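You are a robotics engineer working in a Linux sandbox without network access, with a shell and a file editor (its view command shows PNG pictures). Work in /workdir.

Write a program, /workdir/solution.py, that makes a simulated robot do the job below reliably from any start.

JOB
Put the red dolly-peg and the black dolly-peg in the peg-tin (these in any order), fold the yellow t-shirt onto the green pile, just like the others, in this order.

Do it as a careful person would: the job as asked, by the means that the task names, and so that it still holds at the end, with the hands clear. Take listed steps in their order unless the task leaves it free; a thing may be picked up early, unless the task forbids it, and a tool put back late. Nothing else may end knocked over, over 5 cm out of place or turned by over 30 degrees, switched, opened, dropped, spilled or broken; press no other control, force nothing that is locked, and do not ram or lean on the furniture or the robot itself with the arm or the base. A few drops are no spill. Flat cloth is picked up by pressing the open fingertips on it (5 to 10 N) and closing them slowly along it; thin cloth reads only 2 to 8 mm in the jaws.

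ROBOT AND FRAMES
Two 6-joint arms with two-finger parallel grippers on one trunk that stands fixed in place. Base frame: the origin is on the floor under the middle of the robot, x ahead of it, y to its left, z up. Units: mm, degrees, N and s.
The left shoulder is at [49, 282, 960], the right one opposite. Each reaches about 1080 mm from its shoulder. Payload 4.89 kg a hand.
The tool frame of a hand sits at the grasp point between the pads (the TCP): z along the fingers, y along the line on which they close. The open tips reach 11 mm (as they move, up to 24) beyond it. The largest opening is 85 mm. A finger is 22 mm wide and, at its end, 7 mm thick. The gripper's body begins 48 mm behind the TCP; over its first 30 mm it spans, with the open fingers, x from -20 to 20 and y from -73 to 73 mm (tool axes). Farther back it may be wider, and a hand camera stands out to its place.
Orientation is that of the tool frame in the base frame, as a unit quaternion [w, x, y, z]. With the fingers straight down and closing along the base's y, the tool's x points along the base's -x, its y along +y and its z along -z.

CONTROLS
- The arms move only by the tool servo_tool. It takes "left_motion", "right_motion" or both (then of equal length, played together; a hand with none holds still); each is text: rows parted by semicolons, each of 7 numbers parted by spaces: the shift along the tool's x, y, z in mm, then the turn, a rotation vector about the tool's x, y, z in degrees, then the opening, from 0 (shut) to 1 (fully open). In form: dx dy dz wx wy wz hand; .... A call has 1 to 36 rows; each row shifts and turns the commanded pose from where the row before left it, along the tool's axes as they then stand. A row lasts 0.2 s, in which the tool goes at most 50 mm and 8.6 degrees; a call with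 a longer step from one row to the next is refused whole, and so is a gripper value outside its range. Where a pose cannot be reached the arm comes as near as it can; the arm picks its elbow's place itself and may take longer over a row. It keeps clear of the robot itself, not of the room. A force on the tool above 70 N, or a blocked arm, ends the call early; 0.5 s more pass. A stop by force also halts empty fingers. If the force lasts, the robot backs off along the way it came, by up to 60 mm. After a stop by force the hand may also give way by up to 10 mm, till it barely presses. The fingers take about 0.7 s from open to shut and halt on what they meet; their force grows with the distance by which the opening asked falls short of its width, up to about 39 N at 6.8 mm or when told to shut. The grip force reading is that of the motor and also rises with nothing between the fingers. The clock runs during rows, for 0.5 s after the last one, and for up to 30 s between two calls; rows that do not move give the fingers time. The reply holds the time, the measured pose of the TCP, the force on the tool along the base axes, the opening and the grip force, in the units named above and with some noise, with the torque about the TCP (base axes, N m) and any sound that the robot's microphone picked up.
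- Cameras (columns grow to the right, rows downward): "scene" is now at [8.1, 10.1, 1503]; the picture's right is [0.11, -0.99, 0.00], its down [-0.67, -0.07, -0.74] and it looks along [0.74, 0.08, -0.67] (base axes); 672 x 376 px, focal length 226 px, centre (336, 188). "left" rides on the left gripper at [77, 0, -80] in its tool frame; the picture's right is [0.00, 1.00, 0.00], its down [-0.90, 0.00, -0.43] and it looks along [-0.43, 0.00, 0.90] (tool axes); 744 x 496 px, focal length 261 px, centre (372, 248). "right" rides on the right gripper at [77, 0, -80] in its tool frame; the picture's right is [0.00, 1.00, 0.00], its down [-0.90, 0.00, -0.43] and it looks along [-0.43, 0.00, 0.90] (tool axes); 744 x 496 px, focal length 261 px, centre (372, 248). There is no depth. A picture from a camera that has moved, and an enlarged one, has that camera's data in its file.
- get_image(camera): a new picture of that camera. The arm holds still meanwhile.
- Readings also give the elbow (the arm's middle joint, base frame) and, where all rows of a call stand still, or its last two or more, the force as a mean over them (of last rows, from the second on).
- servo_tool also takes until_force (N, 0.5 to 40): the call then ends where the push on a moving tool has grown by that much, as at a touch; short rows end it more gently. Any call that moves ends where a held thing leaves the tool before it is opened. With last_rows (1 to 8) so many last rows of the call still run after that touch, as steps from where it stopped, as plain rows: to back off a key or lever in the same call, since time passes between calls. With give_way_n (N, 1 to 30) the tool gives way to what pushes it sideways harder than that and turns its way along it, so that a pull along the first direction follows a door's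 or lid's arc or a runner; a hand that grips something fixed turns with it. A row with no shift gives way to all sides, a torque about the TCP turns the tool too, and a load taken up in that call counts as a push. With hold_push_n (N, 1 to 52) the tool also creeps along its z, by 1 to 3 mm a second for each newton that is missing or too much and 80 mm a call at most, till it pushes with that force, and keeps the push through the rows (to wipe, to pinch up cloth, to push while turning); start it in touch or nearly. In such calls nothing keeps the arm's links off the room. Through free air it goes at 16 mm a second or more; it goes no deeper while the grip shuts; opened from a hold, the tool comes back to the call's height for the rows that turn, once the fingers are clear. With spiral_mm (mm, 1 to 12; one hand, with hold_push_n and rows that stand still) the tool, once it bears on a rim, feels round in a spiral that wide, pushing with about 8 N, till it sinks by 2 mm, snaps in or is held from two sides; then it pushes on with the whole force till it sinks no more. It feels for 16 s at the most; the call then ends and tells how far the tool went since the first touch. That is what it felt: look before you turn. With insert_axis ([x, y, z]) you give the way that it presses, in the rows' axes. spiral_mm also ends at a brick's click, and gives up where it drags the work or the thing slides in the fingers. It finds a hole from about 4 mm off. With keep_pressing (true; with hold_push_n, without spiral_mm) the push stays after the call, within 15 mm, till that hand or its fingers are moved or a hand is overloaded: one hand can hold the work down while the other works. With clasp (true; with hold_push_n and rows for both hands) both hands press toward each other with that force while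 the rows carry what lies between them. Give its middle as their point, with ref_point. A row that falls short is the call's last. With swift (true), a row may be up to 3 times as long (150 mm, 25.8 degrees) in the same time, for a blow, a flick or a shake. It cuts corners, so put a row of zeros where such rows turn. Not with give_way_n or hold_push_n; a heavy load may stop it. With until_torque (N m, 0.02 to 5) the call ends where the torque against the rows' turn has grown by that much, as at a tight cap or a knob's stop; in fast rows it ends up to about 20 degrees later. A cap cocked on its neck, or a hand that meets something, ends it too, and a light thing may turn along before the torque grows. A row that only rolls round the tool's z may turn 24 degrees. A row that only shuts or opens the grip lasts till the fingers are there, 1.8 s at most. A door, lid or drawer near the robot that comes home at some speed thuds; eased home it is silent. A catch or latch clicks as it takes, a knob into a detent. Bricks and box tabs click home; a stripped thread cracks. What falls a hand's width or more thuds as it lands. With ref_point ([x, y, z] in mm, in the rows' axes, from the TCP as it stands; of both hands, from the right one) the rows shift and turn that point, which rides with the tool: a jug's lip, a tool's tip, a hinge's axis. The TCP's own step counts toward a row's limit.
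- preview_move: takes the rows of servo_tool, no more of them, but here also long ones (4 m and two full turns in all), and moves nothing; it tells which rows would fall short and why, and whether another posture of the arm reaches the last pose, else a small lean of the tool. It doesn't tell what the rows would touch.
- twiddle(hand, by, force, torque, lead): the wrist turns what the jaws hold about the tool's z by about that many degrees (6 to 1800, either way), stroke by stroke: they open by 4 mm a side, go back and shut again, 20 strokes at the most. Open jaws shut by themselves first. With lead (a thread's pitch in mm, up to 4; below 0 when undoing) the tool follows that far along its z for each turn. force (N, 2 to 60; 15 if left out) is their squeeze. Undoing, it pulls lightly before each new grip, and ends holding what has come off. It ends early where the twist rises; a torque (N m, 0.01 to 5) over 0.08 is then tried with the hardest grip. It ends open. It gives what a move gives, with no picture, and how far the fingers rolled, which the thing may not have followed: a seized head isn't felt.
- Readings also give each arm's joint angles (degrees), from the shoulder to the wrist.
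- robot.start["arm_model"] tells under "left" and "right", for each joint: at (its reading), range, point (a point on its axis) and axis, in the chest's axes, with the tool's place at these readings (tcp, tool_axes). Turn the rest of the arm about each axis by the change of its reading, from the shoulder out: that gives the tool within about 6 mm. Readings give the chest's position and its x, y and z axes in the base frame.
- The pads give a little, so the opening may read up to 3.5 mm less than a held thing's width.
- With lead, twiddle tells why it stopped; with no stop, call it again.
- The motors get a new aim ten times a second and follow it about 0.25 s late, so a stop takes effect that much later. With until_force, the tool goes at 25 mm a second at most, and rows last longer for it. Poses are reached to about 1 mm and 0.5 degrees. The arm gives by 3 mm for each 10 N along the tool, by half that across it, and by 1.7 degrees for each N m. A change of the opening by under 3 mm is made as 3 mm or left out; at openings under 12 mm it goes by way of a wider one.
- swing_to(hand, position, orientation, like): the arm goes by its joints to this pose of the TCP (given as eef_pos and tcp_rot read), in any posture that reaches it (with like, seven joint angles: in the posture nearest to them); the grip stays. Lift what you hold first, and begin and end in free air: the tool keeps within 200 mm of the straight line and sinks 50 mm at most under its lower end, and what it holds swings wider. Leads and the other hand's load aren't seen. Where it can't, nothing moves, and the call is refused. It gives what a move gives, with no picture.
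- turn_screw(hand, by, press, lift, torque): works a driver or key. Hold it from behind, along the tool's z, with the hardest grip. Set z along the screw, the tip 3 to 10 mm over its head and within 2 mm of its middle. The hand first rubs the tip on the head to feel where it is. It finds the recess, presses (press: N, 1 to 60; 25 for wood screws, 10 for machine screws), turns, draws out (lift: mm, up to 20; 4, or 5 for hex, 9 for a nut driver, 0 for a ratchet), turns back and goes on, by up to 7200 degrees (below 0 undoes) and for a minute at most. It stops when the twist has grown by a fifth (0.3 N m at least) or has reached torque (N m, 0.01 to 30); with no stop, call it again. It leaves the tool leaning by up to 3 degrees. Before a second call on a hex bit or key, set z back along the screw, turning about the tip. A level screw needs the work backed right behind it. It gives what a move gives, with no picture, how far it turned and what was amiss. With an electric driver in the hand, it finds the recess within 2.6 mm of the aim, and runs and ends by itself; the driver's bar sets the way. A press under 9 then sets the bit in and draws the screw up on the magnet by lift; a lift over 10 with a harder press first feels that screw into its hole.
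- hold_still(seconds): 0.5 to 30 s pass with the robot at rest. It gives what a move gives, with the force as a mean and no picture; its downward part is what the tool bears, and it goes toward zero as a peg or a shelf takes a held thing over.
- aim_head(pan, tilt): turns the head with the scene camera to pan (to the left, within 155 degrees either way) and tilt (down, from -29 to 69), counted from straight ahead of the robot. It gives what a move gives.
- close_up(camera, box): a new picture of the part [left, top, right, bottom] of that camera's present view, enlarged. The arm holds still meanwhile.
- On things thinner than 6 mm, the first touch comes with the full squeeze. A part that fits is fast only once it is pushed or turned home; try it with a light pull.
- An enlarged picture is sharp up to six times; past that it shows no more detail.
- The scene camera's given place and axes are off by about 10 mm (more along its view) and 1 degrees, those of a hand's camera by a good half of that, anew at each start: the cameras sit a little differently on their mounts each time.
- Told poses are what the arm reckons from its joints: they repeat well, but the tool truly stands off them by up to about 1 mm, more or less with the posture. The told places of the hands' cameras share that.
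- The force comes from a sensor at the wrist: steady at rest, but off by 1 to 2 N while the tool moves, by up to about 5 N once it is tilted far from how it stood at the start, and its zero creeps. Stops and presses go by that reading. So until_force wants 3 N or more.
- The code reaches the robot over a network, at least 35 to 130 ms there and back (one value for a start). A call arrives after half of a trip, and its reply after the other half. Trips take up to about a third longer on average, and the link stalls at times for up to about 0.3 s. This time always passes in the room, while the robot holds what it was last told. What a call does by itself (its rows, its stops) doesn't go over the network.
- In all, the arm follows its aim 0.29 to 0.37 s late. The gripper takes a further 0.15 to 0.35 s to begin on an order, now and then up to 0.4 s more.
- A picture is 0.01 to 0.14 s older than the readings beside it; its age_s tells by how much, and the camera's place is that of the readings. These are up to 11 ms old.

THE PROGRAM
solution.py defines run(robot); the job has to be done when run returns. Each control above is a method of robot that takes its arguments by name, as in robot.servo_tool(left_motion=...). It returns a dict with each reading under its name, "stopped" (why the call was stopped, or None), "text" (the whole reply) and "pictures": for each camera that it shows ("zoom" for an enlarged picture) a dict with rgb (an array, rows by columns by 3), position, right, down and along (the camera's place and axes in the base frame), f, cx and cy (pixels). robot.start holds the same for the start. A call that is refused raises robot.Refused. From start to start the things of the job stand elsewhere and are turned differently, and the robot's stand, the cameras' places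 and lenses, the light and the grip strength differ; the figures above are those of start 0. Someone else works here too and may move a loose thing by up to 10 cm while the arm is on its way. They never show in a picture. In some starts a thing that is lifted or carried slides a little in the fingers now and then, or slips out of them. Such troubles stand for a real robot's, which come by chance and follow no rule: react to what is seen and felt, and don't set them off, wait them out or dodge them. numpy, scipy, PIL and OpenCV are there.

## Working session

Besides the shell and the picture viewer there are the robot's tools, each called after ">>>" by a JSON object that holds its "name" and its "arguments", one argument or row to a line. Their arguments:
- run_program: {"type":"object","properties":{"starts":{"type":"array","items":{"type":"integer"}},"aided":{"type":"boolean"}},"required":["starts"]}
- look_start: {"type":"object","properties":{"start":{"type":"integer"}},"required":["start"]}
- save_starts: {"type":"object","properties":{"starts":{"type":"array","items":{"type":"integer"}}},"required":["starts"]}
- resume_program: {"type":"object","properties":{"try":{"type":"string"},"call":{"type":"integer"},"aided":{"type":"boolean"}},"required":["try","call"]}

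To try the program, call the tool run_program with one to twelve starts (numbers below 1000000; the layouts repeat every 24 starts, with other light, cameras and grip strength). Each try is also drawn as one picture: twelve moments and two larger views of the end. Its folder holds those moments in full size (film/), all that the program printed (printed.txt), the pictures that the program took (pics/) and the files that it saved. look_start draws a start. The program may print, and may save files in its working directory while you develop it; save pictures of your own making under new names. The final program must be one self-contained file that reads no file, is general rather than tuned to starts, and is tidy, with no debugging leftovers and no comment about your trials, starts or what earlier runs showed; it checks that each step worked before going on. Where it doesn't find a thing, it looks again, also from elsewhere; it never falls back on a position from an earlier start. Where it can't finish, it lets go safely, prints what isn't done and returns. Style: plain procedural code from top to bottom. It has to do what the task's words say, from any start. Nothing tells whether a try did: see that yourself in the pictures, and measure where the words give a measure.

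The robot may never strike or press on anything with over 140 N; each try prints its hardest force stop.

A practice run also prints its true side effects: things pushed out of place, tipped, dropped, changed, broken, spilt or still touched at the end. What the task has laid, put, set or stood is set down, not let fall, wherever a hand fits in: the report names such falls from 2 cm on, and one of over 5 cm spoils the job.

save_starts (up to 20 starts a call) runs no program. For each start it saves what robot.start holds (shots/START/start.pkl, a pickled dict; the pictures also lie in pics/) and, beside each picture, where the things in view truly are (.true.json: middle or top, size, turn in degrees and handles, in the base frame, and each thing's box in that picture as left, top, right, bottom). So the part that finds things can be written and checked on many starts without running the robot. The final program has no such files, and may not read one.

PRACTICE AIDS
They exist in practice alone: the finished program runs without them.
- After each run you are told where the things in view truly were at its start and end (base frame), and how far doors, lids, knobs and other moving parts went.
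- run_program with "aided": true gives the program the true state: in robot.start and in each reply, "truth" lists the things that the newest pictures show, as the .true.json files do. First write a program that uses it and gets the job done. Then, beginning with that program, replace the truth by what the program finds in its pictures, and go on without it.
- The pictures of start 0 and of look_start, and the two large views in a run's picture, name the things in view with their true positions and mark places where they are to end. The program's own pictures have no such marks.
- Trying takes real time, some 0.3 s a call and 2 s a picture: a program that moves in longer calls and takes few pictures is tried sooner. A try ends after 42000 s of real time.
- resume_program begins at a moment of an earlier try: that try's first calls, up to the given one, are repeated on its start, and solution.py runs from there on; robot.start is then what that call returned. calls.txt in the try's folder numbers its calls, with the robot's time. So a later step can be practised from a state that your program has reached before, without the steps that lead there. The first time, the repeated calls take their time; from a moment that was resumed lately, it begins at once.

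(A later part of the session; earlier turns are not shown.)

```bash
cd /workdir && cat src/a_base.py src/b_see.py
```

```text
import itertools

import cv2
import numpy as np
from scipy import ndimage
from scipy.optimize import least_squares
from scipy.spatial.transform import Rotation

HANDS = ("left", "right")
SIDE = {"left": 1.0, "right": -1.0}
OTHER = {"left": "right", "right": "left"}
UP = np.array([0.0, 0.0, 1.0])
FULL_OPENING = 85.0

S = {}


class GiveUp(Exception):
    """A step cannot be finished."""


# ---------------------------------------------------------------- geometry

def unit(v):
    v = np.asarray(v, float)
    return v / max(np.linalg.norm(v), 1e-9)


def heading(v):
    return float(np.degrees(np.arctan2(v[1], v[0])))


def direction(degrees):
    return np.array([np.cos(np.radians(degrees)), np.sin(np.radians(degrees))])


def leftward(v):
    return np.array([-v[1], v[0]])


def wrap(degrees, period=360.0):
    return (degrees + period / 2) % period - period / 2


def spin(axis, degrees):
    return Rotation.from_rotvec(np.multiply.outer(np.radians(degrees), unit(axis))).as_matrix()


def above(xy, height):
    """The point at that height over the table."""
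    return np.array([xy[0], xy[1], S["table"] + height])


# ---------------------------------------------------------------- arms

def arm_base(hand):
    return np.array([60.0, 420.0 * SIDE[hand], 960.0])


def outward(hand, point):
    """The heading from an arm's base to a point."""
    return heading(np.asarray(point)[:2] - arm_base(hand)[:2])


def tool(yaw, pitch=0.0, lean=0.0, toward=0.0):
    """Fingers down, closing across the heading yaw, their tips pitched along it and then leant toward a heading."""
    turned = spin(UP, yaw) @ spin([0, 1, 0], -pitch) @ np.diag([-1.0, 1.0, -1.0])
    return spin([*leftward(direction(toward)), 0], -lean) @ turned


def posture(hand, position, rotation):
    """The stretch in mm that the arm has left at tool poses, the roll of its wrist and how far it is from locking."""
    along, across = rotation[..., 2], rotation[..., 0]
    wrist = position - 242.0 * along - arm_base(hand)
    flat = np.maximum(np.hypot(wrist[..., 0], wrist[..., 1]), 135.0)
    angle = np.arctan2(wrist[..., 1], wrist[..., 0]) + SIDE[hand] * np.arcsin(134.0 / flat)
    link = np.cross(along, np.stack([-np.sin(angle), np.cos(angle), 0 * angle], -1))
    freedom = np.linalg.norm(link, axis=-1)
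    link = link / np.maximum(freedom, 1e-6)[..., None]
    roll = np.degrees(np.arctan2((across * np.cross(along, link)).sum(-1), -(across * link).sum(-1)))
    end = wrist - 100.0 * link
    return 817.0 - np.hypot(end[..., 0] * np.cos(angle) + end[..., 1] * np.sin(angle), end[..., 2]), roll, freedom


def reach_left(hand, position, rotation):
    """The stretch that the arm has left at tool poses; below zero where it cannot take them."""
    stretch, roll, freedom = posture(hand, position, rotation)
    return np.where((np.abs(roll) < 165) & (freedom > 0.35), stretch, -100.0)


def leant_tool(hand, position, yaw, spare=12.0):
    """The most upright tool rotation with that yaw in which the arm reaches a point."""
    for lean in np.arange(0.0, 90.0, 2.0):
        rotation = tool(yaw, 0.0, lean, outward(hand, position))
        if reach_left(hand, position, rotation) >= spare:
            return rotation
    return tool(yaw, 0.0, 60.0, outward(hand, position))


def arm_balls(hand, position, rotation):
    """Middles and radii of balls that fill an arm and its gripper."""
    base, along = arm_base(hand), rotation[:, 2]
    wrist = position - 242.0 * along
    angle = heading(wrist - base) + SIDE[hand] * np.degrees(np.arcsin(134.0 / max(np.hypot(*(wrist - base)[:2]), 135.0)))
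    ahead, aside = spin(UP, angle).T[:2]
    end = wrist - 100.0 * unit(np.cross(along, aside))
    far, high = (end - base) @ ahead, (end - base)[2]
    span = min(np.hypot(far, high), 816.0)
    rise = np.arctan2(high, far) + np.arccos(min((425.0 ** 2 + span ** 2 - 392.0 ** 2) / (850.0 * span), 1.0))
    elbow, inward = base + 425.0 * (np.cos(rise) * ahead + np.sin(rise) * UP), -138.0 * SIDE[hand] * aside
    chain = [position - 90.0 * along, wrist, end, base + far * ahead + high * UP, elbow, elbow + inward, base + inward]
    links = np.concatenate([np.linspace(a, b, count) for a, b, count in zip(chain, chain[1:], (5, 3, 4, 9, 3, 7))])
    gripper = np.array([(0, 0, 10, 26), (0, -25, -28, 22), (0, 25, -28, 22), (0, -48, -70, 25), (0, 48, -70, 25),
                        (77, 0, -85, 24), (-52, 0, -112, 26)], float)
    return np.vstack([links, position + gripper[:, :3] @ rotation.T]), np.r_[np.repeat((46.0, 62.0), (21, 10)), gripper[:, 3]]


def arms_gap(these, those):
    """The least room between the balls of the two arms, over pairs of their poses."""
    return min((np.linalg.norm(a[:, None] - b, axis=2) - radii[:, None] - others).min()
               for (a, radii), (b, others) in zip(these, those))


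def note(reply):
    S["reply"] = reply
    return reply


def measured(hand):
    w, x, y, z = S["reply"][hand + "_tcp_rot"]
    return np.array(S["reply"][hand + "_eef_pos"], float), Rotation.from_quat([x, y, z, w]).as_matrix()


def grip_width(hand):
    return S["reply"][hand + "_grip_width"]


def place(hand):
    return S["aim"][hand][0].copy()


def row_steps(pose, rows):
    position, rotation = pose[:2]
    steps = []
    for next_position, next_rotation, opening in rows:
        turn = Rotation.from_matrix(rotation.T @ next_rotation).as_rotvec(degrees=True)
        steps.append([*rotation.T @ (next_position - position), *turn, np.clip(opening / FULL_OPENING, 0, 1)])
        position, rotation = next_position, next_rotation
    return np.array(steps)


def play(rows, **options):
    """Play rows of (position, rotation, opening in mm) for one or both hands; return why it stopped, if it did."""
    count = len(next(iter(rows.values())))
    for first in range(0, count, 36):
        part = {hand: rows[hand][first:first + 36] for hand in rows}
        steps = {hand: row_steps(S["aim"][hand], part[hand]) for hand in part}
        texts = {hand + "_motion": "; ".join(" ".join("%.3f" % v for v in step) for step in steps[hand]) for hand in part}
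        sizes = np.linalg.norm(np.vstack(list(steps.values()))[:, :6].reshape(-1, 2, 3), axis=2)
        swift = {"swift": True} if (sizes > (49.9, 8.58)).any() else {}
        reply = note(S["robot"].servo_tool(**texts, **swift, **options))
        misses = {hand: np.linalg.norm(measured(hand)[0] - part[hand][-1][0]) for hand in part}
        stopped = reply["stopped"] or ("fell short" if max(misses.values()) > 22.0 else None)
        for hand in part:
            opening = part[hand][0 if stopped and abs(grip_width(hand) - part[hand][-1][2]) > 10 else -1][2]
            S["aim"][hand] = (*measured(hand), opening) if stopped or misses[hand] > 9.0 else part[hand][-1]
        if stopped:
            return stopped
    return None


def blend(hand, a, b, share):
    """A pose between two others, with the wrist rolled the way round that its joint allows."""
    position = a[0] + share * (b[0] - a[0])
    swing = Rotation.align_vectors([b[1][:, 2]], [a[1][:, 2]])[0].as_rotvec()
    twist = heading(a[1].T @ Rotation.from_rotvec(-swing).as_matrix() @ b[1][:, 0])
    rolled = posture(hand, *a[:2])[1] - posture(hand, *b[:2])[1]
    twist = rolled + wrap(twist - rolled)
    rotation = Rotation.from_rotvec(share * swing).as_matrix() @ a[1] @ spin(UP, share * twist)
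    return position, rotation, a[2] + share * (b[2] - a[2])


def path(ways, speed, before=None):
    """Rows that take hands in step through waypoints (position, rotation, opening); None keeps what is there."""
    rows = {hand: list(before[hand]) if before else [] for hand in ways}
    stations = {}
    for hand, way in ways.items():
        stations[hand] = [rows[hand][-1] if before else S["aim"][hand]]
        for point in way if isinstance(way, list) else [way]:
            last = stations[hand][-1]
            stations[hand].append(tuple(old if new is None else np.asarray(new, float) for old, new in zip(last, point)))
    legs = max(len(way) for way in stations.values()) - 1
    lengths = np.full(legs, 0.05)
    for hand, way in stations.items():
        way += [way[-1]] * (legs + 1 - len(way))
        for k in range(legs):
            turn = 4 * Rotation.from_matrix(way[k][1].T @ blend(hand, way[k], way[k + 1], 0.25)[1]).magnitude()
            lengths[k] = max(lengths[k], np.linalg.norm(way[k + 1][0] - way[k][0]) / (0.2 * speed),
                             np.degrees(turn) / (16.0 if speed > 240 else 8.2))
    marks = np.concatenate([[0.0], np.cumsum(lengths)])
    paces = np.ones(int(np.ceil(marks[-1])) + (marks[-1] > 2))
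    if len(paces) > 2:
        paces[[0, -1]] = 0.5
    for mark in np.cumsum(paces) / paces.sum() * marks[-1]:
        k = min(np.searchsorted(marks, mark) - 1, legs - 1)
        for hand, way in stations.items():
            rows[hand].append(blend(hand, way[k], way[k + 1], (mark - marks[k]) / lengths[k]))
    return rows


def move(ways, speed=220.0, **options):
    return play(path(ways, speed), **options)


def set_opening(openings):
    """Open or shut fingers where the hands stand."""
    return play({hand: [(*S["aim"][hand][:2], opening)] for hand, opening in openings.items()})


def parked(hand):
    """A waypoint beside the robot, out of the scene camera's view of the table."""
    return np.array([540.0, 610.0 * SIDE[hand], 1130.0]), tool(0.0), None


def withdraw(hands, height=150.0):
    """Raise hands straight up and park them."""
    ways = {}
    for hand in hands:
        lifted = place(hand)
        lifted[2] = max(lifted[2], S["table"] + height)
        ways[hand] = [(lifted, None, None), parked(hand)]
    move(ways, speed=450.0)


def travel(goals):
    """Bring the hands through free air to a waypoint each, one after the other where the arms would meet."""
    stay = dict.fromkeys(HANDS, (None, None, None))
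    for attempt in range(3):
        lifted = {}
        for hand in HANDS:
            rise = max(S["table"] + 170.0 - place(hand)[2], 0.0)
            lifted[hand] = (place(hand) + [*-0.3 * rise * direction(outward(hand, place(hand))), rise], None, None)
        orders = [[goals]] + [[{hand: goals[hand]}, goals] for hand in HANDS]
        orders += [[{hand: parked(hand)}, {hand: parked(hand), OTHER[hand]: goals[OTHER[hand]]}, goals] for hand in HANDS]
        best = -np.inf, None
        for order in orders[3 * (attempt > 0):]:
            rows = path({hand: [lifted[hand]] + [{**stay, **step}[hand] for step in order] for hand in HANDS}, 400.0)
            gap = arms_gap(*([arm_balls(hand, *row[:2]) for row in rows[hand][min(2, len(rows[hand]) - 1):]] for hand in HANDS))
            best = max(best, (gap, rows), key=lambda pair: pair[0])
            if gap > 16:
                break
        if not play(best[1]):
            return
    raise GiveUp("an arm is held up")


def tip_reach(opening):
    """How far the fingertips stand out beyond the TCP at an opening."""
    return np.sqrt(57.0 ** 2 - (opening / 2 - 5.5) ** 2) - 32.8


def begin(robot):
    S.clear()
    S.update(robot=robot, table=740.0, covered=False, white={}, whole={},
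             mount={camera: np.zeros(6) for camera in (*HANDS, "scene")})
    note(robot.start)
    S["aim"] = {hand: (*measured(hand), min(grip_width(hand), FULL_OPENING)) for hand in HANDS}


# ---------------------------------------------------------------- pictures

def take(camera, around=None):
    """A picture of a camera, enlarged to hold the given points if there are any."""
    robot = S["robot"]
    if around is None:
        picture = dict(robot.get_image(camera=camera)["pictures"][camera], camera=camera)
        S["whole"][camera] = picture
        return picture
    whole = S["whole"][camera] if camera == "scene" else take(camera)
    pixels = project(whole, around)
    size = whole["rgb"].shape[1::-1]
    low = np.clip(pixels.min(0), 0, np.subtract(size, 40))
    high = np.clip(pixels.max(0), low + 40, size)
    reply = robot.close_up(camera=camera, box=[int(v) for v in (*low, *high)])
    return dict(reply["pictures"]["zoom"], camera=camera)


def camera_pose(picture, mounts=None):
    error = (mounts or S["mount"])[picture["camera"]]
    axes = np.stack([picture["right"], picture["down"], picture["along"]], 1)
    return picture["position"] + axes @ error[:3], axes @ Rotation.from_rotvec(error[3:], degrees=True).as_matrix()


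def project(picture, points):
    origin, axes = camera_pose(picture)
    local = (np.asarray(points, float) - origin) @ axes
    depth = np.maximum(local[..., 2:], 1.0)
    return picture["f"] * local[..., :2] / depth + (picture["cx"] - 0.5, picture["cy"] - 0.5)


def rays(picture, pixels, mounts=None):
    origin, axes = camera_pose(picture, mounts)
    flat = (np.asarray(pixels, float) - (picture["cx"] - 0.5, picture["cy"] - 0.5)) / picture["f"]
    return origin, np.concatenate([flat, np.ones_like(flat[..., :1])], -1) @ axes.T


def on_level(picture, pixels, z, mounts=None):
    origin, ways = rays(picture, pixels, mounts)
    return origin[:2] + ways[..., :2] * (z - origin[2]) / ways[..., 2:]


def grid(low, high, step):
    return np.stack(np.meshgrid(np.arange(low[0], high[0], step), np.arange(low[1], high[1], step), indexing="ij"), -1)


def resample(picture, image, points):
    pixels = project(picture, points).astype(np.float32)
    return cv2.remap(image.astype(np.float32), pixels[..., 0], pixels[..., 1], cv2.INTER_LINEAR)


def from_above(picture, image, cells, z):
    return resample(picture, image, np.concatenate([cells, np.full_like(cells[..., :1], z)], -1))


def table_colour(picture):
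    """The colour of the bare table in a picture, which serves as its white."""
    seen = from_above(picture, picture["rgb"], grid((620, -500), (1100, 600), 4.0), S["table"]).reshape(-1, 3)
    seen = seen[seen.min(1) > 60]
    tint = -np.diff(np.log(seen), axis=1)
    seen = seen[(np.abs(tint - (0.05, 0.09)) < 0.2).all(1)]
    return np.median(seen, 0) if len(seen) > 200 else np.array([165.0, 155.0, 140.0])


def colours(picture):
    """Masks of the colours that the job's things have."""
    if "masks" not in picture:
        if picture["camera"] not in S["white"]:
            S["white"][picture["camera"]] = table_colour(picture)
        rgb = cv2.GaussianBlur(picture["rgb"].astype(np.float32), (0, 0), 0.9) / S["white"][picture["camera"]]
        logs = np.log(rgb + 0.025)
        rg, gb, light = logs[..., 0] - logs[..., 1], logs[..., 1] - logs[..., 2], rgb.max(2)
        neutral = np.hypot(rg, gb) < 0.16
        picture["masks"] = dict(
            yellow=(gb > 0.24) & (gb - 1.5 * rg > 0.13) & (rg > -0.02),
            green=(rg < -0.11) & (gb > 0.08),
            purple=(rg > 0.04) & (gb < -0.14) & (rg > -0.3 * gb) & (light > 0.2),
            blue=(rg + gb < -0.38) & (gb < 0.72 * rg) & (rg < -0.1),
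            red=(rg > 0.33) & (gb < 0.4 * rg),
            black=np.hypot(rg, gb) < 0.25,
            soot=(np.abs(rg) < 0.16) & (gb > -0.17) & (gb < 0.12) & (rg + gb > -0.23) & (light < 0.5),
            bare=neutral & (light > 0.55),
            grey=neutral & (light > 0.38),
            light=light)
    return picture["masks"]


def blobs(mask, least=1):
    """The connected parts of a mask, the largest first."""
    labels, count = ndimage.label(mask)
    sizes = np.bincount(labels.ravel(), minlength=count + 1)
    return [labels == k for k in np.argsort(-sizes) if k and sizes[k] >= least]


def disc(radius):
    size = 2 * int(round(radius)) + 1
    return cv2.getStructuringElement(cv2.MORPH_ELLIPSE, (size, size))


def morph(mask, operation, radius):
    return cv2.morphologyEx(mask.astype(np.uint8), operation, disc(radius)) > 0


def rectangle(points):
    """Middle, long and short size and the heading of the long side of the least rectangle round points."""
    middle, sizes, angle = cv2.minAreaRect(np.asarray(points, np.float32))
    return np.array(middle), max(sizes), min(sizes), wrap(angle + (0 if sizes[0] >= sizes[1] else 90), 180)


# ---------------------------------------------------------------- camera calibration

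def texture(picture, cells, z, colour):
    """The fine pattern of a level surface seen from above, and where it is seen."""
    masks = colours(picture)
    seen = morph(from_above(picture, masks[colour], cells, z) > 0.5, cv2.MORPH_CLOSE, 2)
    seen = morph(seen, cv2.MORPH_ERODE, 5).astype(np.float32)
    shade = from_above(picture, np.log(picture["rgb"].mean(2) + 4.0), cells, z) * seen
    fine, coarse = (cv2.GaussianBlur(shade, (0, 0), s) / (cv2.GaussianBlur(seen, (0, 0), s) + 1e-4) for s in (1.3, 5))
    return np.clip(fine - coarse, -0.06, 0.06) * seen, seen


def texture_pairs(first, second, search, half=18):
    """Cell indices at which two patterns show the same spot."""
    pairs = []
    edge = half + search
    for i in range(edge, first[0].shape[0] - edge, half):
        for j in range(edge, first[0].shape[1] - edge, half + 6):
            patch = np.s_[i - half:i + half + 1, j - half:j + half + 1]
            if min(first[1][patch].mean(), second[1][patch].mean()) < 0.8:
                continue
            score = cv2.matchTemplate(second[0][i - edge:i + edge + 1, j - edge:j + edge + 1], first[0][patch],
                                      cv2.TM_CCOEFF_NORMED)
            a, b = np.unravel_index(score.argmax(), score.shape)
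            if score[a, b] < 0.5 or not (0 < a < 2 * search and 0 < b < 2 * search):
                continue
            fine = [(low - high) / (2 * (low + high - 2 * score[a, b]) - 1e-9)
                    for low, high in (score[[a - 1, a + 1], b], score[a, [b - 1, b + 1]])]
            pairs.append((i, j, i + a - search + fine[0], j + b - search + fine[1]))
    return np.array(pairs).reshape(-1, 4)


def calibrate(pictures):
    """Find how the cameras sit on their mounts, from table and floor patterns that several pictures share."""
    cameras = list(S["mount"])
    spread = np.array([[10, 10, 15, 1, 1, 1] if camera == "scene" else [6, 6, 6, 0.6, 0.6, 0.6] for camera in cameras])
    surfaces = ((S["table"], (560, -800), (1200, 900), 2.0, "bare"), (0.0, (100, -1000), (700, 1000), 5.0, "grey"))
    for search in (16, 6):
        links = []
        for z, low, high, step, colour in surfaces:
            cells = grid(low, high, step)
            used = [p for p in pictures if z > 0 or p["camera"] != "scene"]
            patterns = [texture(picture, cells, z, colour) for picture in used]
            for a in range(len(used)):
                for b in range(a):
                    pairs = texture_pairs(patterns[a], patterns[b], search if z > 0 else search // 2 + 1)
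                    if len(pairs):
                        spots = [np.c_[low + step * part, np.full(len(part), z)] for part in (pairs[:, :2], pairs[:, 2:])]
                        links.append((used[a], project(used[a], spots[0]), used[b], project(used[b], spots[1]), z, step))

        def misfit(errors):
            mounts = dict(zip(cameras, errors.reshape(-1, 6) * spread))
            gaps = [(on_level(a, in_a, z, mounts) - on_level(b, in_b, z, mounts)).ravel() / step
                    for a, in_a, b, in_b, z, step in links]
            return np.concatenate(gaps + [0.5 * errors])

        errors = (np.array([S["mount"][camera] for camera in cameras]) / spread).ravel()
        for scale in (3.0, 0.7):
            errors = least_squares(misfit, errors, loss="cauchy", f_scale=scale, max_nfev=15).x
        S["mount"] = dict(zip(cameras, errors.reshape(-1, 6) * spread))
    return np.mean(np.abs(misfit(errors)) < 1.0)
```

```bash
cd /workdir && cat src/d_shirt.py; cat dev/dbg.py dev/e14.py; cat build.sh
```

```text
# ---------------------------------------------------------------- seeing the shirt

CELL = 2.0
BODY_WIDTH, BODY_LENGTH = 316.0, 438.0


def cloth_pixels(picture):
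    """The pixels that show the yellow shirt, with its print."""
    if "cloth" not in picture:
        masks = colours(picture)
        parts = blobs(morph(masks["yellow"], cv2.MORPH_CLOSE, 2), 40)
        cloth = np.any([part for part in parts if part.sum() > 0.05 * parts[0].sum()] or [masks["yellow"] & False], 0)
        bridged = morph(cloth | masks["purple"], cv2.MORPH_CLOSE, 5) & morph(masks["purple"], cv2.MORPH_DILATE, 6)
        picture["cloth"] = ndimage.binary_fill_holes(ndimage.binary_propagation(cloth, mask=cloth | bridged))
    return picture["cloth"]


def table_cells():
    near, right, left = S["edges"]
    return grid((near - 60, right), (1300.0, left), CELL)


def value_at(image, spots):
    """An image of the table's cells, read at spots."""
    index = (np.asarray(spots) - (S["edges"][0] - 60, S["edges"][1])) / CELL
    return ndimage.map_coordinates(image, np.moveaxis(index, -1, 0), order=1, mode="nearest")


def clear_pixels(picture):
    """The pixels in which a hand's own fingers cannot be."""
    rows, columns = np.indices(picture["rgb"].shape[:2])
    return (rows < picture["cy"] + 0.14 * picture["f"]) | (np.abs(columns - picture["cx"]) > 0.9 * picture["f"])


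def footprint(pictures, level, pixels=cloth_pixels):
    """The cells that the shirt, or another thing's pixels, cover at a level over the table in all pictures that show them."""
    cells, z = table_cells(), S["table"] + level
    shown, denied = np.zeros((2, *cells.shape[:2]), bool)
    for picture in pictures:
        cloth = pixels(picture)
        shown |= from_above(picture, cloth, cells, z) > 0.5
        if picture["camera"] != "scene":
            denied |= from_above(picture, clear_pixels(picture) & ~cloth, cells, z) > 0.5
    parts = blobs(morph(shown & ~denied, cv2.MORPH_OPEN, 1), 300)
    return ndimage.binary_fill_holes(parts[0]) if parts else None


def heights(pictures, mask, base):
    """The height of the cloth over each cell, from where its weave matches in two pictures."""
    part = ndimage.find_objects(morph(mask, cv2.MORPH_DILATE, 8).astype(int))[0]
    cells, weight = table_cells()[part], morph(mask, cv2.MORPH_ERODE, 1)[part].astype(np.float32)
    shades = [np.log(cv2.GaussianBlur(p["rgb"].astype(np.float32), (0, 0), 0.6)[..., :2].mean(2) + 6.0) for p in pictures]
    levels = np.arange(-4.0, 70.0, 2.0)
    scores = []
    for level in levels:
        seen = [from_above(p, shade, cells, S["table"] + base + level) for p, shade in zip(pictures, shades)]
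        a, b = (np.clip(s - cv2.GaussianBlur(s, (0, 0), 2.5), -0.05, 0.05) * weight for s in seen)
        ab, aa, bb = (cv2.GaussianBlur(v, (0, 0), 4.0) for v in (a * b, a * a, b * b))
        scores.append(ab / np.sqrt(aa * bb + 1e-12) - 0.001 * level)
    result = np.zeros(mask.shape)
    result[part] = ndimage.median_filter(levels[np.argmax(scores, 0)], 5)
    return result * mask


def outline_of(mask):
    """Points about 2 mm apart round a footprint, anticlockwise."""
    contour = max(cv2.findContours(mask.astype(np.uint8), cv2.RETR_EXTERNAL, cv2.CHAIN_APPROX_NONE)[0], key=len)[:, 0]
    points = ndimage.gaussian_filter1d(table_cells()[contour[:, 1], contour[:, 0]], 1.5, axis=0, mode="wrap")
    points = points if cv2.contourArea(points.astype(np.float32), True) > 0 else points[::-1]
    run = np.concatenate([[0.0], np.cumsum(np.linalg.norm(np.diff(points, axis=0), axis=1))])
    return np.stack([np.interp(np.arange(0.0, run[-1], CELL), run, points[:, k]) for k in (0, 1)], 1)


def corners_of(outline):
    """The outline's outer corners as (tip, outward direction, degrees by which the outline turns there)."""
    before, after = outline - np.roll(outline, 17, 0), np.roll(outline, -17, 0) - outline
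    turn = wrap(np.degrees(np.arctan2(*after.T[::-1]) - np.arctan2(*before.T[::-1])))
    peaks = np.nonzero((turn >= ndimage.maximum_filter1d(turn, 25, mode="wrap")) & (turn > 27))[0]
    return [(outline[k], unit(unit(before[k]) - unit(after[k])), turn[k]) for k in peaks]


def describe(pictures, level=3.0, base=0.0):
    """What two pictures from above show of the shirt, or None."""
    mask = footprint(pictures, base + level)
    if mask is None:
        return None
    cells, outline = table_cells(), outline_of(mask)
    printed = np.any([from_above(p, colours(p)["purple"], cells, S["table"] + base + level) > 0.5 for p in pictures], 0)
    inside = CELL * (ndimage.distance_transform_edt(mask) - ndimage.distance_transform_edt(~mask) + 0.5 - mask)
    return dict(spots=cells[mask], middle=cells[mask].mean(0), outline=outline, corners=corners_of(outline), inside=inside,
                height=heights(pictures, mask, base), print=cells[printed & (inside > 6)])


def look_down(middle):
    """Pictures of both hands' cameras from high over the near half of the table, either side of a y."""
    goals = {}
    for hand in HANDS:
        position = above((S["edges"][0] + 140, middle + 150.0 * SIDE[hand]), 390.0)
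        while reach_left(hand, position, tool(0.0, 9.0)) < 10:
            position[:2] -= 10.0 * direction(outward(hand, position))
        goals[hand] = position, tool(0.0, 9.0), FULL_OPENING
    travel(goals)
    return [take(hand) for hand in HANDS]


def look_at_shirt(middle=None, level=3.0, base=0.0):
    """The shirt as seen from above a y, or else from above where the scene camera shows it."""
    for _ in range(4):
        if middle is None:
            travel({hand: parked(hand) for hand in HANDS})
            rough = footprint([table_view()], 10.0)
            middle = np.mean(S["edges"][1:]) if rough is None else table_cells()[rough][:, 1].mean()
        seen = describe(look_down(middle), level, base)
        if seen is not None and abs(seen["middle"][1] - middle) < 130:
            return seen
        middle = seen and seen["middle"][1]
    raise GiveUp("the shirt was not found on the table")


def hanging_shirt():
    """How far the shirt hangs below the two hands that hold it, and whether its print faces the robot."""
    top = np.mean([held_spot(hand) for hand in HANDS], 0)
    picture = take("scene", [top + (x, y, z) for x in (-60, 60) for y in (-340, 340) for z in (-520, 60)])
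    cloth = cloth_pixels(picture)
    if not cloth.any():
        return 400.0, True
    origin, ways = rays(picture, np.argwhere(cloth)[:, ::-1])
    lowest = np.percentile(origin[2] + ways[:, 2] * (top[0] - origin[0]) / ways[:, 0], 0.1)
    return np.clip(top[2] - lowest, 150.0, 450.0), colours(picture)["purple"][cloth].mean() > 0.004


def find_hem(seen):
    """The flaw and the two corners of the edge that is most like a hem: flat, straight and between two parallel sides."""
    best = np.inf, None, None
    ups = np.arange(30.0, 160.0, 25.0)
    for first, second in itertools.permutations(seen["corners"], 2):
        span = second[0] - first[0]
        length, inward = np.linalg.norm(span), leftward(unit(span))
        if not 235 < length < 345:
            continue
        edge = first[0] + np.linspace(0.08, 0.92, 16)[:, None] * span
        bulge = value_at(seen["inside"], edge)
        height = np.median(value_at(seen["height"], edge[2:-2] + np.array([16.0, 26.0, 36.0, 50.0, 70.0])[:, None, None] * inward))
        sides = np.array([value_at(seen["inside"], corner[0] + ups[:, None] * inward) for corner in (first, second)]).T
        slopes, starts = np.polyfit(ups, sides, 1)
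        flaw = (abs(length - 305) / 30 + np.maximum(bulge / 15, -bulge / 4).mean() + max(height - 4, 0) / 3
                + (sides - starts - ups[:, None] * slopes).std(0).sum() / 2 + 8 * abs(slopes.sum()) + 4 * np.abs(slopes).max()
                + np.maximum(np.abs(starts - 3) - 8, 0).sum() / 5 + max(85000 - CELL ** 2 * len(seen["spots"]), 0) / 6000)
        if flaw < best[0]:
            best = flaw, first, second
    return best


def sleeve_ends(seen, first, second):
    """The tips that stand out farthest to either side of the body, well away from the hem between two spots."""
    across = unit(second - first)
    up = (seen["outline"] - first) @ leftward(across)
    upper = seen["outline"][up >= min(0.45 * up.max(), up.max())]
    return [tip_toward(seen, upper, unit(side * across + 0.25 * leftward(across))) for side in (-1, 1)]


def trailing_tips(seen, ahead):
    """Of a shirt that was laid out in a direction, the tip that hung lowest and the held end that is farther from it."""
    lowest = tip_toward(seen, seen["outline"], -ahead)
    along = seen["outline"] @ ahead
    leading = seen["outline"][along > along.max() - 0.35 * np.ptp(along)]
    ends = [tip_toward(seen, leading, unit(side * leftward(ahead) + 0.3 * ahead)) for side in (-1, 1)]
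    return [lowest, max(ends, key=lambda end: np.linalg.norm(end[0] - lowest[0]))]


def tip_toward(seen, points, way):
    """The outline's farthest point in a direction and the outward direction of the cloth that ends there."""
    tip = points[np.argmax(points @ way)]
    return tip, unit(tip - seen["spots"][np.linalg.norm(seen["spots"] - tip, axis=1) < 45].mean(0))


def far_tips(seen, turn):
    """The two ends of the footprint along its longest line, turned by some degrees."""
    outline = seen["outline"]
    distances = np.linalg.norm(outline[:, None] - outline, axis=2)
    a, b = np.unravel_index(distances.argmax(), distances.shape)
    way = direction(heading(outline[a] - outline[b]) + turn)
    return [(outline[np.argmax(side * outline @ way)], side * way) for side in (-1, 1)]


def to_table(lie, local):
    """Spots of the shirt (across to its left, up from its hem) on the table, for a lie (x, y, heading, skew)."""
    local, ahead = np.asarray(local, float), direction(lie[2])
    return np.asarray(lie[:2]) + local[..., :1] * (leftward(ahead) + lie[3] * ahead) + local[..., 1:] * ahead


def to_shirt(lie, spots):
    ahead = direction(lie[2])
    across = (spots - lie[:2]) @ leftward(ahead)
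    return np.stack([across, (spots - lie[:2]) @ ahead - lie[3] * across], -1)


def fit_shirt(seen):
    """The lie (x, y, heading, skew, width, where the hem ends) of an open shirt that fits best, and its misfit in mm."""
    def misfit(lie):
        half = [(lie[4] / 2, up) for up in range(50, 231, 30)] + [(across, lie[5]) for across in (20, 60, 100, 130)]
        half += [(125, 406), (100, 417), (75, 428), (52, BODY_LENGTH - 2), (15, 424)]
        local = np.array(half + [(-across, up) for across, up in half])
        return np.append(value_at(seen["inside"], to_table(lie, local)),
                         [0.4 * (lie[4] - BODY_WIDTH), 0.2 * (lie[5] - 10), 20 * lie[3]])

    fits = [least_squares(misfit, [*seen["middle"] - 230 * direction(turn), turn, 0.0, BODY_WIDTH, 10.0], loss="soft_l1",
                          f_scale=4.0, x_scale=(1, 1, 0.3, 0.005, 1, 1), max_nfev=40)
            for turn in range(0, 360, 45)]
    best = min(fits, key=lambda fit: fit.cost)
    return best.x, np.abs(best.fun).mean()


def unevenness(seen, lie):
    """The height of the highest folds on the shirt's body."""
    return np.percentile(value_at(seen["height"], to_table(lie, grid((-120, 60), (121, 380), 8.0))), 95)

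# ---- development only
import time, pickle
def _wrap_robot(robot):
    class W:
        Refused = robot.Refused
        start = robot.start
        def __getattr__(self, name):
            f = getattr(robot, name)
            def call(**kw):
                if time.time() - LOG['t0'] > LOG['limit']: raise TimeoutError('dev time limit')
                t = time.time(); r = f(**kw); LOG['n'] += 1
                if r.get('truth'): LOG['truth'] = r['truth']
                if name in ('servo_tool', 'hold_still', 'swing_to'):
                    hs = [h for h in HANDS if h + '_motion' in kw] or HANDS
                    n = max([kw[h + '_motion'].count(';') + 1 for h in HANDS if h + '_motion' in kw] or [0])
                    LOG['lines'].append('#%d t=%.1f real %.0f rows %d %s ' % (LOG['n'], r['clock'], time.time() - t, n, {k: v for k, v in kw.items() if 'motion' not in k} or '') + ' '.join('%s %s F%s w%.1f g%.0f' % (h[0], r[h + '_eef_pos'], r[h + '_force'], r[h + '_grip_width'], r[h + '_finger_force']) for h in hs) + ' ' + (r['stopped'] or '')[:90] + ''.join(' | ' + l for l in r['text'].split('\n') if any(w in l for w in ('short', 'sound', 'heard', 'clear', 'slid', 'left the'))))
                elif name in ('get_image', 'close_up'):
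                    y = [t for t in r.get('truth') or [] if 'yellow' in t['name']]
                    LOG['lines'].append('#%d %s %s ' % (LOG['n'], name, kw['camera']) + (str({k: (np.array(v).astype(int).tolist() if k != 'lies_open' else v) for k, v in y[0].items() if k not in ('name', 'box', 'corners')}) if y else ''))
                    p = dict(list(r['pictures'].values())[0]) if len(r['pictures']) == 1 else dict(r['pictures']['zoom' if name == 'close_up' else kw['camera']])
                    p['png'] = cv2.imencode('.png', p.pop('rgb')[..., ::-1])[1]
                    p.update(n=LOG['n'], camera=kw['camera'], truth=r.get('truth'), reply={k: v for k, v in S['reply'].items() if k not in ('pictures', 'text', 'arm_model', 'truth')}, tag=LOG['tag'], table=S['table'], mount={k: v.copy() for k, v in S['mount'].items()}, white=dict(S['white']))
                    LOG['pics'].append(p)
                return r
            return call
    return W()
LOG = dict(t0=time.time(), limit=3000, n=0, lines=[], pics=[], tag='', truth=None, data={})
def say(*a):
    LOG['lines'].append('   ' + ' '.join(str(np.round(x, 1).tolist() if isinstance(x, (np.ndarray, float, np.floating)) else x) for x in a))
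def tag(t):
    LOG['tag'] = t; say('==', t)
def truth(name):
    return [t for t in LOG['truth'] if name in t['name']][0]
LAYOUTS = {0: [501, 251, 1065], 1: [572, 184, 1082], 2: [563, 345, 1028], 3: [616, 477, 1101], 4: [642, 328, 1091], 5: [533, 173, 1010], 6: [500, 253, 1098], 7: [589, 334, 1046], 8: [603, 254, 1076], 9: [680, 157, 1002], 10: [501, 252, 1075], 11: [584, 194, 1091], 12: [540, 342, 1048], 13: [544, 135, 1088], 14: [651, 407, 996], 15: [664, 418, 1036], 16: [561, 435, 1102], 17: [577, 224, 1075], 18: [607, 229, 1068], 19: [550, 544, 1031], 20: [453, 403, 1104], 21: [660, 432, 1077], 22: [590, 466, 1023], 23: [526, 349, 1061]}
def layout(robot):
    return min(LAYOUTS, key=lambda k: np.linalg.norm(np.subtract(LAYOUTS[k], robot.start['left_eef_pos'])))
final_run = run
def run(robot):
    t0 = time.time(); LOG['truth'] = robot.start.get('truth')
    try:
        main(_wrap_robot(robot))
    except Exception:
        import traceback; say(traceback.format_exc()); print(traceback.format_exc()[-500:])
    finally:
        open('log.txt', 'w').write('\n'.join(LOG['lines']) + '\n')
        pickle.dump(dict(pics=LOG['pics'], data=LOG['data']), open('pics.pkl', 'wb'))
        print('real %.0f' % (time.time() - t0))
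def dev_look(what):
    t = LOG['tag']; LOG['tag'] = what
    c = above(S['pile'][:2], 40.0) if what in ('laid', 'end') else (held_spot('left') + held_spot('right')) / 2 + ((0, 0, -90) if what == 'hanging' else (60, 0, 0))
    take('scene', [c + (x, y, z) for x in (-150, 150) for y in (-170, 170) for z in (-20, 20)])
    if what in ('open', 'gripped', 'hanging'): take('left'); take('right')
    LOG['tag'] = t
def fail_once(name, nth=1):
    f = globals()[name]; n = [0]
    def g(*a):
        r = f(*a); n[0] += 1
        if n[0] == nth: say('FORCED FAILURE', name); print('forced', name, end='; '); return None
        return r
    globals()[name] = g
def vary(v):
    if 'top' in v: globals().update(zip(('SHOULDER_ACROSS', 'SHOULDER_INSET', 'SHOULDER_OPENING'), v['top']))
    if 'fail' in v: fail_once(*v['fail'])
    say('variant', v)
def main(robot):
    k = layout(robot); LOG['limit'] = 15000
    f = put_pegs_in_tin
    def pegs(done):
        f(done); say('edges', np.array(S['edges']), 'tin', S['tin'], 'pile', S['pile'], 'done', done)
    globals()['put_pegs_in_tin'] = pegs
    vary(VARIANTS.get(k, {}))
    final_run(robot); dev_look('end')
    print((S['pile'] - S['home'])[:3].round())
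VARIANTS = {21: {}, 19: {}, 12: {}, 23: dict(top=(76., 10., 36.)), 9: dict(top=(70., 12., 42.)), 16: dict(top=(73., 8., 42.)), 22: dict(top=(76., 10., 36.)),
            0: dict(fail=('good_packet', 1), top=(70., 12., 42.)), 2: dict(fail=('lies_neatly', 1)), 7: dict(fail=('lies_neatly', 2), top=(73., 8., 42.)),
            13: dict(fail=('fold_side', 2)), 6: dict(fail=('grip_packet', 1), top=(76., 10., 36.))}
#!/bin/sh
cd /workdir; cat src/*.py dev/dbg.py dev/$1.py > solution.py; python3 -c "import ast;ast.parse(open('solution.py').read())"; python3 -m pyflakes solution.py 2>/dev/null; wc -l solution.py
```

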